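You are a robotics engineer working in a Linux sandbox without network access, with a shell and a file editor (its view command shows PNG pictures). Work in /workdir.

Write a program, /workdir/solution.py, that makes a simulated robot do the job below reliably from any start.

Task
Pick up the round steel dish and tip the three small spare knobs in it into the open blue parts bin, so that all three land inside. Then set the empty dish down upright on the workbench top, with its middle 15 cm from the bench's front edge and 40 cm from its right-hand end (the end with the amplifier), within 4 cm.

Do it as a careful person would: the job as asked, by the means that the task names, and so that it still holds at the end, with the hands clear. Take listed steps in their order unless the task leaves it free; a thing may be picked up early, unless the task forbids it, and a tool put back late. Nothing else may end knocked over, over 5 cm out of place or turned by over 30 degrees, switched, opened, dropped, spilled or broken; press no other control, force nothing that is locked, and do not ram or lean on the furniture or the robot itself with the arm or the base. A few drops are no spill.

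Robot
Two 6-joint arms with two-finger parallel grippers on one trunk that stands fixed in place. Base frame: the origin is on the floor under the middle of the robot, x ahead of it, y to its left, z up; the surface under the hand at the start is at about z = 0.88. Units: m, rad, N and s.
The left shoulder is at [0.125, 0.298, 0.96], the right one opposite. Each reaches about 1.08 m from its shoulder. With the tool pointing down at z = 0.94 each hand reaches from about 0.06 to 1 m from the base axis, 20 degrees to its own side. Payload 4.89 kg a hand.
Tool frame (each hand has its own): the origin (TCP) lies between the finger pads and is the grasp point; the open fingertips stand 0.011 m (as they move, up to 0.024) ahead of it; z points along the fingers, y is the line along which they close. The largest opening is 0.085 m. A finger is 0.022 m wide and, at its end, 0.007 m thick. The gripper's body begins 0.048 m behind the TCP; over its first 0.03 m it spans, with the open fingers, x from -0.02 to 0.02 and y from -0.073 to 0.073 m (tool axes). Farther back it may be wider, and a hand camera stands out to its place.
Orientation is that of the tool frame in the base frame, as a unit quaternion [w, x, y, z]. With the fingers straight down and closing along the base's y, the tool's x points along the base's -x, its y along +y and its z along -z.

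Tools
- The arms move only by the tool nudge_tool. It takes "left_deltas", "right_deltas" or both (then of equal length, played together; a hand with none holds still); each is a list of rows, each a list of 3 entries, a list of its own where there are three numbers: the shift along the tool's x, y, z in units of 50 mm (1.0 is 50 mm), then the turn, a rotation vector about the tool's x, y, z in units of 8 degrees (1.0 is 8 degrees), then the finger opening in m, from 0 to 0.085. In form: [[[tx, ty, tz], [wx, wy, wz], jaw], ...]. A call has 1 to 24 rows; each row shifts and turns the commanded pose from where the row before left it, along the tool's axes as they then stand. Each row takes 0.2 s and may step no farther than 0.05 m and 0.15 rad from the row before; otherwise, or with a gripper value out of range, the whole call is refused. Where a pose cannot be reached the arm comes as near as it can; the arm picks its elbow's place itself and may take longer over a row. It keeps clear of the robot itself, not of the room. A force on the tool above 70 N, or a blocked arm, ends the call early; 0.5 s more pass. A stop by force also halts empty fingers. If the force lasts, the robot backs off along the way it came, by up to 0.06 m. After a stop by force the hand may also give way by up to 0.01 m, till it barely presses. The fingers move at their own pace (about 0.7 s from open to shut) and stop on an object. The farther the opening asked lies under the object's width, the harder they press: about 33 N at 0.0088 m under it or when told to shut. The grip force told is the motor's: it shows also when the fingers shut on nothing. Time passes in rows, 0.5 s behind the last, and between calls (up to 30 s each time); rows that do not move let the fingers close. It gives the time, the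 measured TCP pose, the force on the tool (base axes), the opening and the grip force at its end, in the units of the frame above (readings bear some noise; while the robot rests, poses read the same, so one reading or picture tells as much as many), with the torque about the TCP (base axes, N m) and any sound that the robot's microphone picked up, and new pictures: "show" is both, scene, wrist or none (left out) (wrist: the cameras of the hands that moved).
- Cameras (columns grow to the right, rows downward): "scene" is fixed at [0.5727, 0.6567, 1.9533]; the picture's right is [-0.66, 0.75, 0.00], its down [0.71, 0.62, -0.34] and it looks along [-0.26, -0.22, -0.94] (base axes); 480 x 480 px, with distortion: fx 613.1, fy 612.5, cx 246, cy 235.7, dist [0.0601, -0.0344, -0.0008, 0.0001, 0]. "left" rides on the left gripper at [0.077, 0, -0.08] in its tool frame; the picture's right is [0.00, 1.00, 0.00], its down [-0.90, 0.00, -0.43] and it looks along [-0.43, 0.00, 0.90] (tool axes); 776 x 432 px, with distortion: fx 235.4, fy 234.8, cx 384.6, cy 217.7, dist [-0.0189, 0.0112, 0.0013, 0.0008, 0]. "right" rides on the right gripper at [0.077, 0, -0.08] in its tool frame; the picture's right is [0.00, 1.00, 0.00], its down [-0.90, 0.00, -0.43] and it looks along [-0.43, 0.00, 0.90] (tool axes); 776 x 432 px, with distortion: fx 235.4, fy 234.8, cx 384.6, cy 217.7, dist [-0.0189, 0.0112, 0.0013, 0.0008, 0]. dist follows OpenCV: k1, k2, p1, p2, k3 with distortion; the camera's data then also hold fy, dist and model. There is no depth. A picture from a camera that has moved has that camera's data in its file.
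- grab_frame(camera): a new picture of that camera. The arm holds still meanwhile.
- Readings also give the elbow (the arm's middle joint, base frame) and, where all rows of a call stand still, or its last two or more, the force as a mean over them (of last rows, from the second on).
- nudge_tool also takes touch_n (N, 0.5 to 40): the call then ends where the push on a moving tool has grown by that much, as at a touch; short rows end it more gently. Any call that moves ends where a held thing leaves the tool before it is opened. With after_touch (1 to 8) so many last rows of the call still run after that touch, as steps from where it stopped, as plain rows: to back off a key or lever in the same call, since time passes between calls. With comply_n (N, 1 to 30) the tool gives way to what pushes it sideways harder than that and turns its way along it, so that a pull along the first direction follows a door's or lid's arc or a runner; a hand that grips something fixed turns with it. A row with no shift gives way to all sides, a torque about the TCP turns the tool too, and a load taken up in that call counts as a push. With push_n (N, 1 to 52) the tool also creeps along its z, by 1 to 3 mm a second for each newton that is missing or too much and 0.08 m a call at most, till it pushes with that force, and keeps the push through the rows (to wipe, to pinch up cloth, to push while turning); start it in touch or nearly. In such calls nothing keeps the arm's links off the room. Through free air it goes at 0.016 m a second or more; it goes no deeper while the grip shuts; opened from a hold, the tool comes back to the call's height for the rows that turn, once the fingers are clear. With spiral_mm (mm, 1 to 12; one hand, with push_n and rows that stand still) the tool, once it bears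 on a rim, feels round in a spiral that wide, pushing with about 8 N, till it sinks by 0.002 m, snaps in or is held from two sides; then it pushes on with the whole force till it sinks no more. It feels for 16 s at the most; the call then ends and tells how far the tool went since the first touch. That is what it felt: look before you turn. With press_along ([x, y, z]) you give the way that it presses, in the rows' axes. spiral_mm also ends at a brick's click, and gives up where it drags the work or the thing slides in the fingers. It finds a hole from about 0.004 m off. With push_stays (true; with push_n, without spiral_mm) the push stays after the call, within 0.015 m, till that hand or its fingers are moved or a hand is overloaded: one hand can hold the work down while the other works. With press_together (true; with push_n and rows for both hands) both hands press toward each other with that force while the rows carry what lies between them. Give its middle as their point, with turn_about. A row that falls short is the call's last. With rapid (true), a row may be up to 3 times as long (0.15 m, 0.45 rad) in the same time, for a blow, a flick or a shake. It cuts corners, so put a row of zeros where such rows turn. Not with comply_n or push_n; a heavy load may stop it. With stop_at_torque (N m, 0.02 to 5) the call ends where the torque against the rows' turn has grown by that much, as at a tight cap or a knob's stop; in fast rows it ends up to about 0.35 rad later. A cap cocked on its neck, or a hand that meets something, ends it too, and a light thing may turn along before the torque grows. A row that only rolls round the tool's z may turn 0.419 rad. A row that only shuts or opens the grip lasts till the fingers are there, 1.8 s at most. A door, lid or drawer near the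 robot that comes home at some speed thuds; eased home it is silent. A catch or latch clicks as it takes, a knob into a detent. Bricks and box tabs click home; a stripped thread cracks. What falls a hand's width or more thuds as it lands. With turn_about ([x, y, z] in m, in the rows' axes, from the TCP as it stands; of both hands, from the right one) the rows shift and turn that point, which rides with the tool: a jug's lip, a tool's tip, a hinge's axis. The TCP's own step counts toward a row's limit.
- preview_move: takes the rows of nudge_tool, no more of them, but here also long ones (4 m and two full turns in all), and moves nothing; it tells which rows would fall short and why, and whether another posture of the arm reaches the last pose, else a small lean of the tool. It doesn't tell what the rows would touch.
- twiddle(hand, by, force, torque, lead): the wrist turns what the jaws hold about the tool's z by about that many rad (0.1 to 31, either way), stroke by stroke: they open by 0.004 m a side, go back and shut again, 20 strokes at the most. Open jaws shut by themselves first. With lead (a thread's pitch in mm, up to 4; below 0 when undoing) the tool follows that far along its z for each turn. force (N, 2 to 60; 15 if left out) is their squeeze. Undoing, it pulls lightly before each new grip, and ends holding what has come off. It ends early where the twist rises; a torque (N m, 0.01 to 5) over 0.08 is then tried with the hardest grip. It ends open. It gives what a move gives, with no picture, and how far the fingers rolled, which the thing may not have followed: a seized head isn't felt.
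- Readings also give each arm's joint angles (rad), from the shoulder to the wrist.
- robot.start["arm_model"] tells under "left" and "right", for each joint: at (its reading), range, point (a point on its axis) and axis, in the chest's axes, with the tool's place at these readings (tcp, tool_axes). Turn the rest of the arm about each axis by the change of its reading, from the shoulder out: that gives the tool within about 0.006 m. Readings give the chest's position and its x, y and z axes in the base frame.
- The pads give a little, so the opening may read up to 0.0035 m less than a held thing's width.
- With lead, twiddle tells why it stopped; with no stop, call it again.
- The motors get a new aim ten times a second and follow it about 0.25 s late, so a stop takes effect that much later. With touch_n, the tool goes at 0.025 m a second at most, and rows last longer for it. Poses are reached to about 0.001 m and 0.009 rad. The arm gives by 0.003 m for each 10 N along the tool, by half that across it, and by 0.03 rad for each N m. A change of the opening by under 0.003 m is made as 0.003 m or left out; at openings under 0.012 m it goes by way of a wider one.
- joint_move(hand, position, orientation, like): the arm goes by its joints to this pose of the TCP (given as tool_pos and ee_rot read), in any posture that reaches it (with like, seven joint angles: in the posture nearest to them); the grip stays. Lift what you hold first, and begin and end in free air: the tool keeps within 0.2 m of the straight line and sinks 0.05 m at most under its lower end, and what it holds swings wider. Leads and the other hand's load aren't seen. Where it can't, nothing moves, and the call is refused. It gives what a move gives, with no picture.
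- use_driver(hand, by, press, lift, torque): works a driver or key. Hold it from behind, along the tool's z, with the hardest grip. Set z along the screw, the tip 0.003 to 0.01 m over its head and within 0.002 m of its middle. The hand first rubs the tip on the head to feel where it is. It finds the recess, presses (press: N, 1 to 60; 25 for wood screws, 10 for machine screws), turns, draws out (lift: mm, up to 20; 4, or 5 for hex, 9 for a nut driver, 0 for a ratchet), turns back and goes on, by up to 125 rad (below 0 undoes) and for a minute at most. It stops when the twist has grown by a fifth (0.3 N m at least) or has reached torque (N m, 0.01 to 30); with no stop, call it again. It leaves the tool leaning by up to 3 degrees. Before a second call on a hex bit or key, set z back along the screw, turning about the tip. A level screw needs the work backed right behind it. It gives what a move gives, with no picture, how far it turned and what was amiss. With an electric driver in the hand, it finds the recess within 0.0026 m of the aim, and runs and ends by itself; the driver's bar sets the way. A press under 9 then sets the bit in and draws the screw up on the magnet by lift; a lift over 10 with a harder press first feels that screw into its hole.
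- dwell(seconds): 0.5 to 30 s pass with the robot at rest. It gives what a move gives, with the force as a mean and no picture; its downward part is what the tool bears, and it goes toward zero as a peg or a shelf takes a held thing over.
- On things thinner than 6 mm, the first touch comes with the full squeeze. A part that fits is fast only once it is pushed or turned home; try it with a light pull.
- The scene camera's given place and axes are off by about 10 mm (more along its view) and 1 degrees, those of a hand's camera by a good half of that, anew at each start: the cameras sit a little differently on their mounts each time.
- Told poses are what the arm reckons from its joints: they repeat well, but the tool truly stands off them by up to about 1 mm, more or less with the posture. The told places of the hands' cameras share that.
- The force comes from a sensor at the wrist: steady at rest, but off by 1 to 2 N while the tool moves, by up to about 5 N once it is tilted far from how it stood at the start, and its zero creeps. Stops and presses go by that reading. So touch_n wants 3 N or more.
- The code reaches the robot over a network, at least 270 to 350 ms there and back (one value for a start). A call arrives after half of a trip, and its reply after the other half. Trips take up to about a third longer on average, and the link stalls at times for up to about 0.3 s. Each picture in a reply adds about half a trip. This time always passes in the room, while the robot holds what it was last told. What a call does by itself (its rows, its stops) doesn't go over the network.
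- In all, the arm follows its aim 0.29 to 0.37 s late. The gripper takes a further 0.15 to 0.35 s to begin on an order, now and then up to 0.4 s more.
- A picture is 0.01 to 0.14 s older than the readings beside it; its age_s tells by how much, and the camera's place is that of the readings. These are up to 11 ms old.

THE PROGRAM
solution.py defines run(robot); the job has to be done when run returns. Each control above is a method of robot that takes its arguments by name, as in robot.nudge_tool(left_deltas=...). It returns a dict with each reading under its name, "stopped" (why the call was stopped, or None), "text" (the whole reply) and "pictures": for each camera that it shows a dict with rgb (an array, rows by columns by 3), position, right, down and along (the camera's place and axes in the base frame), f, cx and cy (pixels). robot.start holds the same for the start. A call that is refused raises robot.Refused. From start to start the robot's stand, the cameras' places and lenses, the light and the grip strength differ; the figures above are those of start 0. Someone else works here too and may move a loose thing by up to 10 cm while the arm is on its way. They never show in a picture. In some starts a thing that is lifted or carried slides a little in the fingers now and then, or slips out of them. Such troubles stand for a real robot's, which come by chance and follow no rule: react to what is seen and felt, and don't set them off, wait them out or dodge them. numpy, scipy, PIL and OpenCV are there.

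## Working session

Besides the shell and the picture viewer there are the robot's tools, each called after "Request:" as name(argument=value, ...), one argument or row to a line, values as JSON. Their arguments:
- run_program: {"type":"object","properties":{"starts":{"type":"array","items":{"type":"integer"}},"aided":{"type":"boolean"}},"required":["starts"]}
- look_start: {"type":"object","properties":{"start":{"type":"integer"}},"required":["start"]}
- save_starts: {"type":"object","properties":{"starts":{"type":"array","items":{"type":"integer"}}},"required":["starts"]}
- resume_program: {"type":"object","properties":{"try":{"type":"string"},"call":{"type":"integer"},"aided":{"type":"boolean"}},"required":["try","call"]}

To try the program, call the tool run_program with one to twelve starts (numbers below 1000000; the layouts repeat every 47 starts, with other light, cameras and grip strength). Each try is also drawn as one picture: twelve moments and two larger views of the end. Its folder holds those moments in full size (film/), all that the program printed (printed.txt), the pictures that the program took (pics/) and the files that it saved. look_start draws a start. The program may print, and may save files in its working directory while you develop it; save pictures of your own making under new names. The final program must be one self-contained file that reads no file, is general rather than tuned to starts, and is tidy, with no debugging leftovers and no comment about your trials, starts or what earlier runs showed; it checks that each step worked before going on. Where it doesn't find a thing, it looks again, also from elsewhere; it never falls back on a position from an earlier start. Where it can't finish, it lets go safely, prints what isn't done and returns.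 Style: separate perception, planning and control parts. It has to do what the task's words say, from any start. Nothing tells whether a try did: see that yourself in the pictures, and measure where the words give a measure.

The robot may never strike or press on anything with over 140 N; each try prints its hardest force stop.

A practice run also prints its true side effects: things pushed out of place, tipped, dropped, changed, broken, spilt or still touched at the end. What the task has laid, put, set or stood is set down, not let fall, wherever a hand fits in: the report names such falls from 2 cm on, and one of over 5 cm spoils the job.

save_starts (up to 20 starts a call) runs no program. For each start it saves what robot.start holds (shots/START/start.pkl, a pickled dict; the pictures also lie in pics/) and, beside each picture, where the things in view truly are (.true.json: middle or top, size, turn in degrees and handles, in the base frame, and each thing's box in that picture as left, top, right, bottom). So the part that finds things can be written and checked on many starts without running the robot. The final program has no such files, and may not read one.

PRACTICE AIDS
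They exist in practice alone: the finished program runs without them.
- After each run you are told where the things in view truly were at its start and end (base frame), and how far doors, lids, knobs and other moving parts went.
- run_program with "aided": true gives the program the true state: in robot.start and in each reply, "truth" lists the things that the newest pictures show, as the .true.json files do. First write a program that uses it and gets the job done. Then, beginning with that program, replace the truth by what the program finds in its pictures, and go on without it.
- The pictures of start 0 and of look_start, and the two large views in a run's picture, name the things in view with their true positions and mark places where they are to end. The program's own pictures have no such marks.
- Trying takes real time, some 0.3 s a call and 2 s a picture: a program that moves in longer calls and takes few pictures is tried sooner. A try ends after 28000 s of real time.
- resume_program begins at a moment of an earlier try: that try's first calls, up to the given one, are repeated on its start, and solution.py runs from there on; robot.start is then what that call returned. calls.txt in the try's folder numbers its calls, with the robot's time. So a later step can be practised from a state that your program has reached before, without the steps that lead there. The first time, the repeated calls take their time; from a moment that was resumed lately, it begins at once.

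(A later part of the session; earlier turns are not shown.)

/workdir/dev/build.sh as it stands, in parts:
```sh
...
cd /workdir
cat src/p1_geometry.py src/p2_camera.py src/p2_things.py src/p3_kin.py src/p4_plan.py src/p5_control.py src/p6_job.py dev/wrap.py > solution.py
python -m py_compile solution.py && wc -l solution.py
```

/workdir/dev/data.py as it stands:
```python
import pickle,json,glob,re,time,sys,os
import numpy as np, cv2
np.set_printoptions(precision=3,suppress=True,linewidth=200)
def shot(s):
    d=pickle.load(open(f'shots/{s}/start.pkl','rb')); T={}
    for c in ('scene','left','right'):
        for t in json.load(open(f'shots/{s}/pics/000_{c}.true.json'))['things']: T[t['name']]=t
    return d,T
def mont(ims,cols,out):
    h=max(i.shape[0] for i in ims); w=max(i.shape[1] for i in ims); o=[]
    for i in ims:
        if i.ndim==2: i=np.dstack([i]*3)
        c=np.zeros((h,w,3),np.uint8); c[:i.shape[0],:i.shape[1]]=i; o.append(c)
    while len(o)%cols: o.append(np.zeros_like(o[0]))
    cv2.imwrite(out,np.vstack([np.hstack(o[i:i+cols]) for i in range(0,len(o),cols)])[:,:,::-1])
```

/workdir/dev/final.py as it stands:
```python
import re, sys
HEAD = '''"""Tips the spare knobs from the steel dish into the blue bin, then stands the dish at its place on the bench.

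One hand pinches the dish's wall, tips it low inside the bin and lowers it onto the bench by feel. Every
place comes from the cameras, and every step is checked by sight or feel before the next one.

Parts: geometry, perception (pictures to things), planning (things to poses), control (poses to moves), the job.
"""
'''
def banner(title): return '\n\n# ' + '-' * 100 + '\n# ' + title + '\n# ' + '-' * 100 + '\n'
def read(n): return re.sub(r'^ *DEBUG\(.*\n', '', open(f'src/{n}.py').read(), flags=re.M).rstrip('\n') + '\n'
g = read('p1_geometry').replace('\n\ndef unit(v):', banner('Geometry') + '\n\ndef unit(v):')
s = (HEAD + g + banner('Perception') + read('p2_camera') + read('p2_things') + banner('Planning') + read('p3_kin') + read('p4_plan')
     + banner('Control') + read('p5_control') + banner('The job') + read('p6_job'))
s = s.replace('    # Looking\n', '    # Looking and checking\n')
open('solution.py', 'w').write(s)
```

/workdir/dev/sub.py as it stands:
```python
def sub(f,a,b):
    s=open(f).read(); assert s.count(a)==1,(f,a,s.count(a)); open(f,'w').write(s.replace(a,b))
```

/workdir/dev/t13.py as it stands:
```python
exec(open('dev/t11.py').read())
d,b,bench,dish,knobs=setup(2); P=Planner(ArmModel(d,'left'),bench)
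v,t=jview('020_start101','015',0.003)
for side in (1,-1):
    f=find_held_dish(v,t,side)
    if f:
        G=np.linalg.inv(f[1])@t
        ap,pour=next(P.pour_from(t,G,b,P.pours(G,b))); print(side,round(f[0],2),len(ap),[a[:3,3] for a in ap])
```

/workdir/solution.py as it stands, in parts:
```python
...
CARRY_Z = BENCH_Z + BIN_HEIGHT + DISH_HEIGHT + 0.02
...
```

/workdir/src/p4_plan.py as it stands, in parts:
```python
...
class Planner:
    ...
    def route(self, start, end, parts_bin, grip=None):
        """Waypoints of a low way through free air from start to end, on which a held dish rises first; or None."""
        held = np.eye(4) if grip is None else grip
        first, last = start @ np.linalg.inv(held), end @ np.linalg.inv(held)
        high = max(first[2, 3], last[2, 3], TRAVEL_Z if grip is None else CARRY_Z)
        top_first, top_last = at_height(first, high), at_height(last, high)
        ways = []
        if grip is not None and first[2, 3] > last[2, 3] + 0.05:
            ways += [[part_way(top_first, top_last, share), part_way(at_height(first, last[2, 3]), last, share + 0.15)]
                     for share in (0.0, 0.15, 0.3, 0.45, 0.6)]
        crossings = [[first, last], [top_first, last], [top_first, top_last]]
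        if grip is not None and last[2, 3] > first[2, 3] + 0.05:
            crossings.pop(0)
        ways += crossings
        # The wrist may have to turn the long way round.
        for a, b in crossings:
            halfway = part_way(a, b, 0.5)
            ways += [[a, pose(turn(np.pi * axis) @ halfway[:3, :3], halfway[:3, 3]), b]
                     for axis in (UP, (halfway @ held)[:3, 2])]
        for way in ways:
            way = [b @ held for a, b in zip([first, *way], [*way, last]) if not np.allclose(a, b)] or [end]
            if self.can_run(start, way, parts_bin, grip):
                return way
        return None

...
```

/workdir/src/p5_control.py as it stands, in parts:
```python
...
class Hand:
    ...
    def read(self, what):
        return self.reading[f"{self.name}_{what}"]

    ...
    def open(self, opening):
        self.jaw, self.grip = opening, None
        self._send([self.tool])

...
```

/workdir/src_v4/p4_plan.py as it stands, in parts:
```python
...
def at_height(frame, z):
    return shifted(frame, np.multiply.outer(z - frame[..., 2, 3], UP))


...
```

Request:
run_program(
  starts=[3001,3102,3203,3304,3405,3506,3607,3708],
  aided=true,
)

```text
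start 3001: the program ran to its end; ended at 107 s after 54 calls; force stops 0; side effects: none; picture: runs/022_start3001/film.png
truly, at the start (base frame, m): steel parts dish middle [0.7, 0.007, 0.901], turned -135.0 degrees; knob bin middle [0.884, 0.177, 0.942], turned -45.0 degrees; white spare knob middle [0.718, 0.025, 0.901], turned -135.0 degrees; black spare knob middle [0.7, -0.021, 0.901], turned -135.0 degrees; cream spare knob middle [0.672, 0.007, 0.901], turned -135.0 degrees; workbench top top [0.986, -0.124, 0.88], turned -135.0 degrees
truly, at the end (base frame, m): steel parts dish middle [0.546, -0.149, 0.901], turned -138.0 degrees; knob bin middle [0.884, 0.177, 0.942], turned -45.0 degrees; white spare knob middle [0.923, 0.257, 0.891], turned 46.0 degrees; black spare knob middle [0.819, 0.187, 0.891], turned 94.0 degrees; cream spare knob middle [0.851, 0.191, 0.891], turned -28.0 degrees; workbench top top [0.986, -0.124, 0.88], turned -135.0 degrees; gold spare knob middle [0.919, 0.212, 0.891], turned -135.0 degrees; brown spare knob middle [0.863, 0.156, 0.891], turned -135.0 degrees; blue plectrum middle [1.074, 0.141, 0.881], turned -35.0 degrees; red plectrum middle [1.102, 0.164, 0.881], turned -105.0 degrees; wire offcut middle [1.112, 0.077, 0.882], turned -95.0 degrees; desoldering wick middle [1.171, 0.193, 0.884], turned -65.0 degrees; green nine-volt battery middle [0.968, -0.079, 0.888], turned -120.0 degrees; battery test key middle [1.08, -0.083, 0.909], slid to -0.0 (shut 0.0, open 0.002); guitar lead plug middle [1.217, 0.135, 0.887], turned -44.0 degrees; red hookup wire middle [1.246, 0.292, 0.908], turned -135.0 degrees
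truly, parts that move: battery test key slides from 0 (shut) to 2 (open) mm: -0 at the start, -0 to -0 on the way, -0 at the end; second bench drawer slides from 0 (shut) to 360 (open) mm: 0 at the start, 0 to 0 on the way, 0 at the end
Trouble: the dish slipped out of the fingers.
Done: the three knobs are in the bin and the empty dish stands at its place.

start 3102: the program ran to its end; ended at 138 s after 76 calls; force stops 0; side effects: none; picture: runs/022_start3102/film.png
truly, at the start (base frame, m): steel parts dish middle [0.44, 0.45, 0.901], turned -90.0 degrees; knob bin middle [0.45, 0.7, 0.942], turned 0.0 degrees; white spare knob middle [0.44, 0.475, 0.901], turned -90.0 degrees; black spare knob middle [0.46, 0.43, 0.901], turned -90.0 degrees; cream spare knob middle [0.42, 0.43, 0.901], turned -90.0 degrees; workbench top top [0.735, 0.56, 0.88], turned -90.0 degrees
truly, at the end (base frame, m): steel parts dish middle [0.433, 0.23, 0.901], turned -76.0 degrees; knob bin middle [0.445, 0.722, 0.942], turned -4.0 degrees; white spare knob middle [0.382, 0.645, 0.895], turned -62.0 degrees; black spare knob middle [0.401, 0.752, 0.895], turned -44.0 degrees; cream spare knob middle [0.403, 0.7, 0.891], turned -17.0 degrees; workbench top top [0.735, 0.56, 0.88], turned -90.0 degrees; brown spare knob middle [0.444, 0.685, 0.891], turned -91.0 degrees; gold spare knob middle [0.448, 0.764, 0.891], turned -92.0 degrees; blue plectrum middle [0.61, 0.809, 0.881], turned 10.0 degrees; red plectrum middle [0.614, 0.845, 0.881], turned -60.0 degrees; wire offcut middle [0.682, 0.79, 0.882], turned -50.0 degrees; desoldering wick middle [0.642, 0.914, 0.884], turned -20.0 degrees; green nine-volt battery middle [0.691, 0.578, 0.888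], turned -75.0 degrees
truly, parts that move: battery test key slides from 0 (shut) to 2 (open) mm: -0 at the start, -0 to -0 on the way, -0 at the end; top bench drawer slides from 0 (shut) to 360 (open) mm: 0 at the start, 0 to 0 on the way, 0 at the end; second bench drawer slides from 0 (shut) to 360 (open) mm: 0 at the start, 0 to 0 on the way, 0 at the end
Trouble: the dish slipped out of the fingers.
Done: the three knobs are in the bin and the empty dish stands at its place.

start 3203: the program ran to its end; ended at 123 s after 72 calls; force stops 0; side effects: none; picture: runs/022_start3203/film.png
truly, at the start (base frame, m): steel parts dish middle [0.735, 0.043, 0.901], turned -135.0 degrees; knob bin middle [0.919, 0.212, 0.942], turned -45.0 degrees; white spare knob middle [0.753, 0.06, 0.901], turned -135.0 degrees; black spare knob middle [0.735, 0.014, 0.901], turned -135.0 degrees; cream spare knob middle [0.707, 0.043, 0.901], turned -135.0 degrees; workbench top top [1.022, -0.088, 0.88], turned -135.0 degrees
truly, at the end (base frame, m): steel parts dish middle [0.581, -0.111, 0.901], turned -122.0 degrees; knob bin middle [0.919, 0.212, 0.942], turned -45.0 degrees; white spare knob middle [0.881, 0.227, 0.891], turned 52.0 degrees; black spare knob middle [0.821, 0.172, 0.895], turned -159.0 degrees; cream spare knob middle [0.884, 0.195, 0.891], turned 101.0 degrees; workbench top top [1.022, -0.088, 0.88], turned -135.0 degrees; gold spare knob middle [0.955, 0.248, 0.891], turned -135.0 degrees; brown spare knob middle [0.906, 0.187, 0.891], turned -135.0 degrees; blue plectrum middle [1.109, 0.177, 0.881], turned -35.0 degrees; red plectrum middle [1.138, 0.199, 0.881], turned -105.0 degrees; desoldering wick middle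 [1.206, 0.228, 0.884], turned -65.0 degrees; green nine-volt battery middle [1.003, -0.044, 0.888], turned -120.0 degrees; red hookup wire middle [1.282, 0.328, 0.908], turned -135.0 degrees
truly, parts that move: battery test key slides from 0 (shut) to 2 (open) mm: -0 at the start, -0 to -0 on the way, -0 at the end; second bench drawer slides from 0 (shut) to 360 (open) mm: 0 at the start, 0 to 0 on the way, 0 at the end
Trouble: the dish slipped out of the fingers.
Done: the three knobs are in the bin and the empty dish stands at its place.

start 3304: the program ran to its end; ended at 154 s after 90 calls; force stops 0; side effects: none; picture: runs/022_start3304/film.png
truly, at the start (base frame, m): steel parts dish middle [0.7, 0.007, 0.901], turned -135.0 degrees; knob bin middle [0.884, 0.177, 0.942], turned -45.0 degrees; white spare knob middle [0.718, 0.025, 0.901], turned -135.0 degrees; black spare knob middle [0.7, -0.021, 0.901], turned -135.0 degrees; cream spare knob middle [0.672, 0.007, 0.901], turned -135.0 degrees; workbench top top [0.986, -0.124, 0.88], turned -135.0 degrees
truly, at the end (base frame, m): steel parts dish middle [0.54, -0.152, 0.901], turned -72.0 degrees; knob bin middle [0.905, 0.198, 0.942], turned -43.0 degrees; white spare knob middle [0.89, 0.212, 0.891], turned -77.0 degrees; black spare knob middle [0.854, 0.185, 0.891], turned 8.0 degrees; cream spare knob middle [0.901, 0.173, 0.891], turned -31.0 degrees; workbench top top [0.986, -0.124, 0.88], turned -135.0 degrees; gold spare knob middle [0.934, 0.229, 0.891], turned -132.0 degrees; brown spare knob middle [0.876, 0.171, 0.891], turned -134.0 degrees; blue plectrum middle [1.074, 0.141, 0.881], turned -35.0 degrees; red plectrum middle [1.102,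 0.164, 0.881], turned -105.0 degrees; desoldering wick middle [1.171, 0.193, 0.884], turned -65.0 degrees; wire offcut middle [1.112, 0.077, 0.882], turned -95.0 degrees; green nine-volt battery middle [0.968, -0.079, 0.888], turned -120.0 degrees; red hookup wire middle [1.246, 0.292, 0.908], turned -135.0 degrees; guitar lead plug middle [1.217, 0.135, 0.887], turned -44.0 degrees; battery test key middle [1.08, -0.083, 0.909], slid to -0.0 (shut 0.0, open 0.002)
truly, parts that move: battery test key slides from 0 (shut) to 2 (open) mm: -0 at the start, -0 to -0 on the way, -0 at the end; second bench drawer slides from 0 (shut) to 360 (open) mm: 0 at the start, 0 to 0 on the way, 0 at the end
Trouble: the dish slipped out of the fingers.
Done: the three knobs are in the bin and the empty dish stands at its place.

start 3405: the program ran to its end; ended at 180 s after 101 calls; force stops 0; side effects: spare knob on the floor; picture: runs/022_start3405/film.png
truly, at the start (base frame, m): steel parts dish middle [0.771, 0.007, 0.901], turned -135.0 degrees; knob bin middle [0.955, 0.177, 0.942], turned -45.0 degrees; white spare knob middle [0.788, 0.025, 0.901], turned -135.0 degrees; black spare knob middle [0.771, -0.021, 0.901], turned -135.0 degrees; cream spare knob middle [0.742, 0.007, 0.901], turned -135.0 degrees; workbench top top [1.057, -0.124, 0.88], turned -135.0 degrees
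truly, at the end (base frame, m): steel parts dish middle [0.616, -0.151, 0.901], turned -64.0 degrees; knob bin middle [0.955, 0.177, 0.942], turned -45.0 degrees; black spare knob middle [0.939, 0.181, 0.891], turned -97.0 degrees; cream spare knob middle [0.909, 0.212, 0.895], turned -136.0 degrees; workbench top top [1.057, -0.124, 0.88], turned -135.0 degrees; spare guitar neck middle [0.791, -0.238, 0.89], turned -135.0 degrees
truly, parts that move: battery test key slides from 0 (shut) to 2 (open) mm: -0 at the start, -0 to -0 on the way, -0 at the end; second bench drawer slides from 0 (shut) to 360 (open) mm: 0 at the start, 0 to 0 on the way, 0 at the end
Trouble: the dish slipped out of the fingers.
Not done: the three knobs are not all seen in the bin.

start 3506: the program ran to its end; ended at 116 s after 56 calls; force stops 0; side effects: none; picture: runs/022_start3506/film.png
truly, at the start (base frame, m): steel parts dish middle [0.735, 0.042, 0.901], turned -135.0 degrees; knob bin middle [0.919, 0.212, 0.942], turned -45.0 degrees; white spare knob middle [0.753, 0.06, 0.901], turned -135.0 degrees; black spare knob middle [0.735, 0.014, 0.901], turned -135.0 degrees; cream spare knob middle [0.707, 0.042, 0.901], turned -135.0 degrees; workbench top top [1.022, -0.088, 0.88], turned -135.0 degrees
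truly, at the end (base frame, m): steel parts dish middle [0.582, -0.112, 0.901], turned -65.0 degrees; knob bin middle [0.937, 0.226, 0.942], turned -43.0 degrees; white spare knob middle [0.854, 0.204, 0.895], turned -159.0 degrees; black spare knob middle [0.84, 0.187, 0.895], turned 147.0 degrees; cream spare knob middle [0.902, 0.256, 0.891], turned -16.0 degrees; workbench top top [1.022, -0.088, 0.88], turned -135.0 degrees; gold spare knob middle [0.965, 0.257, 0.891], turned -134.0 degrees; brown spare knob middle [0.909, 0.199, 0.891], turned -134.0 degrees; blue plectrum middle [1.109, 0.176, 0.881], turned -35.0 degrees; red plectrum middle [1.138, 0.199, 0.881], turned -105.0 degrees; wire offcut middle [1.147, 0.112, 0.882], turned -95.0 degrees; desoldering wick middle [1.206, 0.228, 0.884], turned -65.0 degrees; green nine-volt battery middle [1.003, -0.044, 0.888], turned -120.0 degrees; red hookup wire middle [1.282, 0.327, 0.908], turned -135.0 degrees; pot holding block middle [1.294, 0.339, 0.895], turned -135.0 degrees; battery tester middle [1.153, -0.035, 0.893], turned -135.0 degrees
truly, parts that move: battery test key slides from 0 (shut) to 2 (open) mm: -0 at the start, -0 to -0 on the way, -0 at the end; second bench drawer slides from 0 (shut) to 360 (open) mm: 0 at the start, 0 to 0 on the way, 0 at the end
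Trouble: the dish slipped out of the fingers.
Done: the three knobs are in the bin and the empty dish stands at its place.

start 3607: the program ran to its end; ended at 106 s after 53 calls; force stops 0; side effects: none; picture: runs/022_start3607/film.png
truly, at the start (base frame, m): steel parts dish middle [0.44, 0.5, 0.901], turned -90.0 degrees; knob bin middle [0.45, 0.75, 0.942], turned 0.0 degrees; white spare knob middle [0.44, 0.525, 0.901], turned -90.0 degrees; black spare knob middle [0.46, 0.48, 0.901], turned -90.0 degrees; cream spare knob middle [0.42, 0.48, 0.901], turned -90.0 degrees; workbench top top [0.735, 0.61, 0.88], turned -90.0 degrees
truly, at the end (base frame, m): steel parts dish middle [0.445, 0.277, 0.901], turned -34.0 degrees; knob bin middle [0.449, 0.773, 0.942], turned 2.0 degrees; white spare knob middle [0.496, 0.844, 0.895], turned -13.0 degrees; black spare knob middle [0.429, 0.818, 0.895], turned 28.0 degrees; cream spare knob middle [0.438, 0.781, 0.895], turned -48.0 degrees; workbench top top [0.735, 0.61, 0.88], turned -90.0 degrees; gold spare knob middle [0.45, 0.814, 0.891], turned -88.0 degrees; brown spare knob middle [0.451, 0.733, 0.891], turned -93.0 degrees; blue plectrum middle [0.61, 0.859, 0.881], turned 10.0 degrees; red plectrum middle [0.614, 0.895, 0.881], turned -60.0 degrees; wire offcut middle [0.682, 0.84, 0.882], turned -50.0 degrees; desoldering wick middle [0.642, 0.964, 0.884], turned -20.0 degrees; green nine-volt battery middle [0.691, 0.628, 0.888], turned -75.0 degrees
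truly, parts that move: battery test key slides from 0 (shut) to 2 (open) mm: -0 at the start, -0 to -0 on the way, -0 at the end
Trouble: the dish slipped out of the fingers.
Done: the three knobs are in the bin and the empty dish stands at its place.

start 3708: the program ran to its end; ended at 186 s after 107 calls; force stops 0; side effects: none; picture: runs/022_start3708/film.png
truly, at the start (base frame, m): steel parts dish middle [0.7, 0.007, 0.901], turned -135.0 degrees; knob bin middle [0.884, 0.177, 0.942], turned -45.0 degrees; white spare knob middle [0.718, 0.025, 0.901], turned -135.0 degrees; black spare knob middle [0.7, -0.021, 0.901], turned -135.0 degrees; cream spare knob middle [0.672, 0.007, 0.901], turned -135.0 degrees; workbench top top [0.986, -0.124, 0.88], turned -135.0 degrees
truly, at the end (base frame, m): steel parts dish middle [0.539, -0.147, 0.901], turned -56.0 degrees; knob bin middle [0.905, 0.193, 0.942], turned -39.0 degrees; white spare knob middle [0.864, 0.162, 0.891], turned 145.0 degrees; black spare knob middle [0.828, 0.17, 0.891], turned -136.0 degrees; cream spare knob middle [0.937, 0.282, 0.895], turned -127.0 degrees; workbench top top [0.986, -0.124, 0.88], turned -135.0 degrees; gold spare knob middle [0.936, 0.23, 0.891], turned -130.0 degrees; brown spare knob middle [0.888, 0.167, 0.891], turned -124.0 degrees; blue plectrum middle [1.074, 0.141, 0.881], turned -35.0 degrees; red plectrum middle [1.102, 0.164, 0.881], turned -105.0 degrees; desoldering wick middle [1.171, 0.193, 0.884], turned -65.0 degrees; green nine-volt battery middle [0.968, -0.079, 0.888], turned -120.0 degrees; red hookup wire middle [1.246, 0.292, 0.908], turned -135.0 degrees; battery test key middle [1.08, -0.083, 0.909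], slid to -0.0 (shut 0.0, open 0.002); pot holding block middle [1.259, 0.304, 0.895], turned -135.0 degrees; battery tester middle [1.117, -0.07, 0.893], turned -135.0 degrees
truly, parts that move: battery test key slides from 0 (shut) to 2 (open) mm: -0 at the start, -0 to -0 on the way, -0 at the end
Trouble: the dish slipped out of the fingers.
Done: the three knobs are in the bin and the empty dish stands at its place.
```

```bash
cd /workdir; grep -h FAKE runs/022_*/log.txt; cut -c1-130 runs/022_start3405/log.txt | sed -n 5,18p; python - <<'E'
exec(open('dev/load.py').read())
for f in sorted(glob.glob('runs/022_start3405/[0-9]*.pkl'))[:9]:
    d=pickle.load(open(f,'rb')); T={t['name']:t for t in d['truth']}; print(f[-6:],round(d['reading']['time_s']),[T.get(n,{}).get('centre') for n in ('steel parts dish','white spare knob')])
E
```

```text
t32 FAKE drop share 0.16 dish in bin frame [-0.214  0.01   0.207] tilt 9
t35 FAKE drop share 0.30 dish in bin frame [-0.19   0.007  0.207] tilt 13
t31 FAKE drop share 0.27 dish in bin frame [-0.191  0.01   0.208] tilt 12
t31 FAKE drop share 0.46 dish in bin frame [-0.145  0.005  0.207] tilt 20
t36 FAKE drop share 0.32 dish in bin frame [-0.198  0.004  0.207] tilt 13
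t34 FAKE drop share 0.33 dish in bin frame [-0.174  0.01   0.207] tilt 15
t33 FAKE drop share 0.38 dish in bin frame [-0.164  0.005  0.207] tilt 16
t33 FAKE drop share 0.60 dish in bin frame [-0.112  0.003  0.207] tilt 25
t36 FAKE drop share 0.32 dish in bin frame [-0.198  0.004  0.207] tilt 13
t37 stopped None heard: thud at [ 0.782 -0.022  1.098] open 0.03
t39 stopped None heard: thud at [ 0.782 -0.022  1.098] open 0.0853
t48 bin 0.95 lead 453 err [3. 1.] -0 [[51.0, 1.0], [-28.0, 1.0]]
t51 dish 0.76 knobs 2 lean 0 err [4. 2.]
t54 strays []
t57 strays []
t60 strays []
t63 strays []
t67 strays []
t69 strays []
t80 dish 0.80 knobs 2 lean 0 err [-2.  2.]
t80 check_bin overlap 0.94 sight 0.25 shift 0.021
t88 held slip [ 0.  1. -2.] [-0.  0. -3.] true [-4. -0.  1.] o 3.2 F 28
00.pkl 11 [[0.771, 0.007, 0.901], [0.788, 0.025, 0.901]]
01.pkl 22 [[0.771, 0.007, 0.901], [0.788, 0.025, 0.901]]
02.pkl 31 [[0.771, 0.004, 0.931], [0.789, 0.021, 0.931]]
03.pkl 40 [[0.815, 0.018, 0.901], [0.313, -1.151, 0.011]]
04.pkl 48 [[0.815, 0.018, 0.901], [0.313, -1.151, 0.011]]
05.pkl 51 [[0.815, 0.018, 0.901], [0.313, -1.151, 0.011]]
06.pkl 54 [[0.815, 0.018, 0.901], [0.313, -1.151, 0.011]]
07.pkl 57 [[0.815, 0.018, 0.901], [0.313, -1.151, 0.011]]
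08.pkl 60 [[0.815, 0.018, 0.901], [0.313, -1.151, 0.011]]
```

```bash
cd /workdir; python - <<'E'
exec(open('dev/sub.py').read())
sub('src/p4_plan.py','''        crossings = [[first, last], [top_first, last], [top_first, top_last]]
        if grip is not None and last[2, 3] > first[2, 3] + 0.05:
            crossings.pop(0)
''','''        lifts = grip is not None and last[2, 3] > first[2, 3] + 0.05
        low_first = at_height(first, max(first[2, 3], CARRY_Z)) if lifts else first
        crossings = [[low_first, last], [top_first, last], [top_first, top_last]]
''')
E
python dev/t13.py; python dev/tp.py 3 7 | cut -c1-150; python dev/final.py; python -m py_compile solution.py; grep -n "DEBUG\|pickle\|truth" solution.py; awk 'length>120{print FNR": "length}' solution.py; md5sum solution.py; sed -n '/^class Job/,/def views_of_room/p;/def look(self):/,/return view/p;/def check_hold/,/def reach_over_bin/p;/def gather/,$p' solution.py
```

```text
-1 0.56 2 [array([ 0.708, -0.026,  1.068]), array([0.91 , 0.141, 1.13 ])]
0  side 1 pinch 50 2 turn 56 lip [-40. -15.] lead 37 h [157 117  85  80  75  69  56  47  45  64] psi -75 phi -150 place (3, 53) 2.0 0.0 0.0
0 bin [0. 8.] side 1 pinch -70 2 turn 26 lip [-20.  15.] lead 37 h [157 117  85  80  75  69  56  40  40  47] psi 105 phi 180 place (3, 48) 1.9 0.1 0.0
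0 dish [-1.  6.] side 1 pinch 60 2 turn 45 lip [-20. -15.] lead 37 h [157 117  85  80  75  69  56  40  45  67] psi -105 phi 150 place (3, 47) 1.8 0.0 
3  side -1 pinch -80 2 turn 37 lip [-20.  15.] lead 37 h [157 117  85  80  75  69  56  40  45  54] psi 75 phi 150 place (3, 60) 2.1 0.1 0.0
3 bin [-2.  3.] side -1 pinch -80 2 turn 32 lip [-20.  15.] lead 37 h [157 117  85  80  75  69  56  40  45  54] psi 75 phi 150 place (3, 56) 1.9 0.0 0
3 dish [ 0. -6.] side -1 pinch -80 2 turn 34 lip [-20.  15.] lead 37 h [157 117  85  80  75  69  56  40  45  54] psi 75 phi 150 place (3, 60) 2.1 0.0 
1  side -1 pinch -175 2 turn 44 lip [-20.  20.] lead 106 h [157 117  79  58  47  40  40  40  43  52] psi 90 phi -150 place (3, 31) 1.8 0.0 0.0
1 bin [ 0. 10.] side -1 pinch -175 2 turn 27 lip [-40.  15.] lead 54 h [157 117  86  80  75  69  56  58  64  89] psi 75 phi -120 place (3, 30) 2.5 0.1
1 dish [ 5. -2.] side -1 pinch -175 2 turn 48 lip [-20.  20.] lead 106 h [157 117  79  58  47  40  40  40  43  52] psi 90 phi -150 place (3, 31) 2.0 0
2  side -1 pinch -175 2 turn 38 lip [-20.  20.] lead 37 h [157 117  68  58  47  40  40  40  43  52] psi 90 phi -150 place (3, 40) 2.3 0.1 0.0
2 bin [7. 4.] side -1 pinch -175 2 turn 42 lip [-30.  20.] lead 106 h [157 117  85  58  47  40  40  40  43  52] psi 90 phi -150 place (3, 36) 2.3 0.1 
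2 dish [-4. -1.] side -1 pinch -175 2 turn 35 lip [-20.  20.] lead 37 h [157 117  68  58  47  40  40  40  43  52] psi 90 phi -150 place (3, 40) 2.2 0.
4  side -1 pinch -175 2 turn 37 lip [-20.  20.] lead 37 h [157 117  68  58  47  40  40  40  43  52] psi 90 phi -150 place (3, 40) 1.9 0.0 0.0
4 bin [5. 4.] side -1 pinch -175 2 turn 38 lip [-20.  20.] lead 62 h [157 117  68  58  47  40  40  40  43  52] psi 90 phi -150 place (3, 39) 2.0 0.1 0
4 dish [-7. -3.] side -1 pinch -175 2 turn 31 lip [-20.  20.] lead 37 h [157 117  68  58  47  40  40  40  43  52] psi 90 phi -150 place (3, 40) 2.3 0.
c801782f3c8ee601ebf1f6fc7b64290a  solution.py
class Job:
    """The steps of the task, each checked before the next, and what is known so far."""

    ATTEMPTS = 16
    MOST_SLIDE, REGRIPS = 0.01, 2
    WIDEST_PINCH = 0.012
    PARKING = np.array([0.40, 0.45, 1.30])
    LOOKOUTS = [((0.40, 0.45, 1.32), 0.0), ((0.60, 0.22, 1.32), 0.0), ((0.45, 0.60, 1.32), 0.6)]

    def __init__(self, robot):
        self.robot = robot
        self.hands = {name: Hand(robot, name) for name in ("left", "right")}
        self.hand = self.planner = self.bench = self.goal = self.bin = self.pours = None
        self.dish, self.knobs = None, []
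        self.dish_seen = self.bin_seen = self.hold_seen = False
        self.lumps = []  # places where something was in the way of the dish's foot
        self.side = self.knobs_wanted = None
        self.regrips = 0
        self.emptied = self.placed = self.counted = self.spill_feared = False

    @property
    def dish_place(self):
        return self.dish[:3, 3]

    @property
    def dish_leans(self):
        return self.dish[2, 2] < np.cos(np.radians(6))

    # Looking and checking

    def scene(self):
        return View(self.robot.grab_frame(camera="scene")["pictures"]["scene"])

    def views_of_room(self):
    def look(self):
        """A picture from the working hand. A held dish is measured in it, and masked."""
        view = self.hand.look()
        if self.hand.holding:
            found = find_held_dish(view, self.hand.tool, self.side)
            self.hold_seen = found is not None
            if self.hold_seen:
                self.hand.grip = np.linalg.inv(found[1]) @ self.hand.tool
            self.knobs = find_knobs_in_dish(view, self.hand.held)
            view.hide(place(self.hand.held, 1.05 * DISH_SKIN))
        return view
    def check_hold(self):
        """Asks for a new grip where the dish isn't seen in the fingers, or has slid too far out to be tipped."""
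        if not self.hold_seen:
            raise Hindered("the dish isn't seen in the fingers")
        slide = distance(self.hand.grip, pinch(self.side))
        if slide > self.MOST_SLIDE and not self.emptied and self.regrips < self.REGRIPS:
            self.regrips += 1
            raise Hindered(f"the dish has slid {1000 * slide:.0f} mm in the fingers")

    # Handling

    def first_reachable(self, options, waypoints, what):
        """The first of the planner's options that the robot's own preview agrees with."""
        for option in itertools.islice(options, 12):
            if self.hand.can_reach(waypoints(option)):
                return option
        raise Trouble(f"no way is found to {what}")

    def reach_over_dish(self, obstacles):
        """Brings the open fingers in line with the dish's wall; gives the pinching pose."""
        bin_sure = False
        for _ in range(6):
            if not self.dish_seen:
                self.locate_dish()
            if self.pours is None and not self.emptied:
                self.pours = {side: self.planner.pours(pinch(side), self.bin) for side in (1, -1)}
            options = self.planner.takings(self.hand.tool, self.dish, [*self.knobs, *obstacles], self.bin,
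                                           None if self.emptied else self.pours)
            approach, self.side, tool = self.first_reachable(options, lambda o: [*o[0], o[2]], "the dish")
            self.hand.jaw = PINCH_JAW
            self.hand.go(*approach)
            view, expected = self.look(), self.dish
            self.dish_seen = self.note_dish(view) and distance(self.dish, expected) < 0.04
            if not bin_sure and bin_has_moved(view, self.bin.frame, 0.12, 0.03):
                bin_sure = self.locate_bin()
            elif self.dish_seen and distance(self.dish, expected) < 0.015 and angle_between(self.dish, expected) < 0.1:
                tool = self.dish @ np.linalg.inv(expected) @ tool
                if crowding(tool @ np.linalg.inv(pinch(self.side)), self.knobs) < 2:
                    return tool
        raise Trouble("the fingers can't be brought to the dish")

    def pick_up(self):
        """Pinches the dish's wall, lifts it a little and checks the hold."""
        obstacles = []
        for _ in range(4):
            tool = self.reach_over_dish(obstacles)
            self.hand.go(backed_off(tool, 0.04), step=0.025)
            if self.hand.feel(tool, 5):
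                obstacles.append(tool[:3, 3] + 0.015 * unit(self.dish_place - tool[:3, 3]))
            elif self.hand.shut() and self.hand.read("opening") < self.WIDEST_PINCH:
                self.hand.grip, self.placed = pinch(self.side), False
                self.hand.go(shifted(tool, HOVER * UP), step=0.01)
                self.look()
                return self.check_hold()
            self.let_go()
            self.dish_seen = False
        raise Trouble("the dish can't be gripped")

    def let_go(self, opening=PINCH_JAW):
        self.hand.open(opening)
        self.hand.go(backed_off(self.hand.tool, STANDOFF), step=0.03)

    def reach_over_bin(self):
    def gather(self):
        """Lays knobs that have jumped out onto the bench back in the dish."""
        for _ in range(5 * KNOB_COUNT):
            if not self.dish_seen:
                self.locate_dish()
            if self.hand.gripping:
                self.lay_in_dish()
                continue
            if len(self.knobs) == KNOB_COUNT:
                break
            strays = self.locate_strays()
            if self.dish_leans or (strays and not any(self.ways_into_dish())):
                self.stand_aside(self.dish_place, *strays)
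            elif strays:
                self.take_stray(strays)
            else:
                break
        self.spill_feared = False

    def back_out(self, trouble):
        """Gets clear after a step that didn't work, so that it can be tried anew after a new look at things."""
        if isinstance(trouble, Hindered):
            return self.stand_aside()
        self.dish_seen = self.bin_seen = False
        if isinstance(trouble, Dropped):
            self.dish = resting(trouble.frame[None, :2, 3])[0]
            self.spill_feared |= not self.emptied
            self.hand.open(OPEN_JAW)
        higher = at_height(self.hand.tool, min(self.hand.tool[2, 3] + 0.04, max(self.hand.tool[2, 3], TRAVEL_Z)))
        if self.hand.can_reach([higher]):
            self.hand.go(higher)
        self.look()

    def advance(self):
        """Does the steps that are still to do; tells whether there is nothing more to try."""
        if not self.bin_seen:
            self.locate_bin()
        if self.knobs_wanted is None:
            self.knobs_wanted = len(self.bin.contents) + KNOB_COUNT
        if self.spill_feared and not self.hand.holding:
            self.gather()
        if not self.placed or not self.emptied:
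            if not self.hand.holding:
                self.pick_up()
            if not self.emptied:
                self.tip_out()
            self.set_down(self.goal)
            self.placed = self.dish_at_goal()
        if self.placed:
            self.counted = self.all_knobs_in_bin()
            if not self.counted:
                self.emptied, self.spill_feared = not self.knobs, True
                self.gather()
        return self.placed and self.emptied

    def carry_out(self):
        """Works through the job, going on from wherever a trouble has left it."""
        self.survey()
        trouble = None
        for _ in range(self.ATTEMPTS):
            try:
                if trouble is not None:
                    self.back_out(trouble)
                    trouble = None
                if self.advance():
                    return
            except Trouble as caught:
                print(f"Trouble: {caught}.")
                trouble = caught

    def let_go_safely(self):
        """Stands what is still held on the bench: near where it came from, at the goal, or right below."""
        for spot in (self.planner.free_spot(self.dish_place, self.lumps, self.bin), self.goal):
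            with contextlib.suppress(Trouble):
                if self.hand.holding:
                    self.set_down(spot)
        with contextlib.suppress(Trouble):
            if self.hand.gripping and self.hand.feel(at_height(self.hand.tool, BENCH_Z), 6):
                self.let_go(KNOB_JAW)


def run(robot):
    job = Job(robot)
    try:
        job.carry_out()
    except Trouble as trouble:
        print(f"Trouble: {trouble}.")
    if job.hand is not None:
        job.let_go_safely()
    if not job.counted:
        print("Not done: the three knobs are not all seen in the bin.")
    if not job.placed:
        print("Not done: the empty dish is not seen standing at its place on the bench.")
    if job.counted and job.placed:
        print("Done: the three knobs are in the bin and the empty dish stands at its place.")
```

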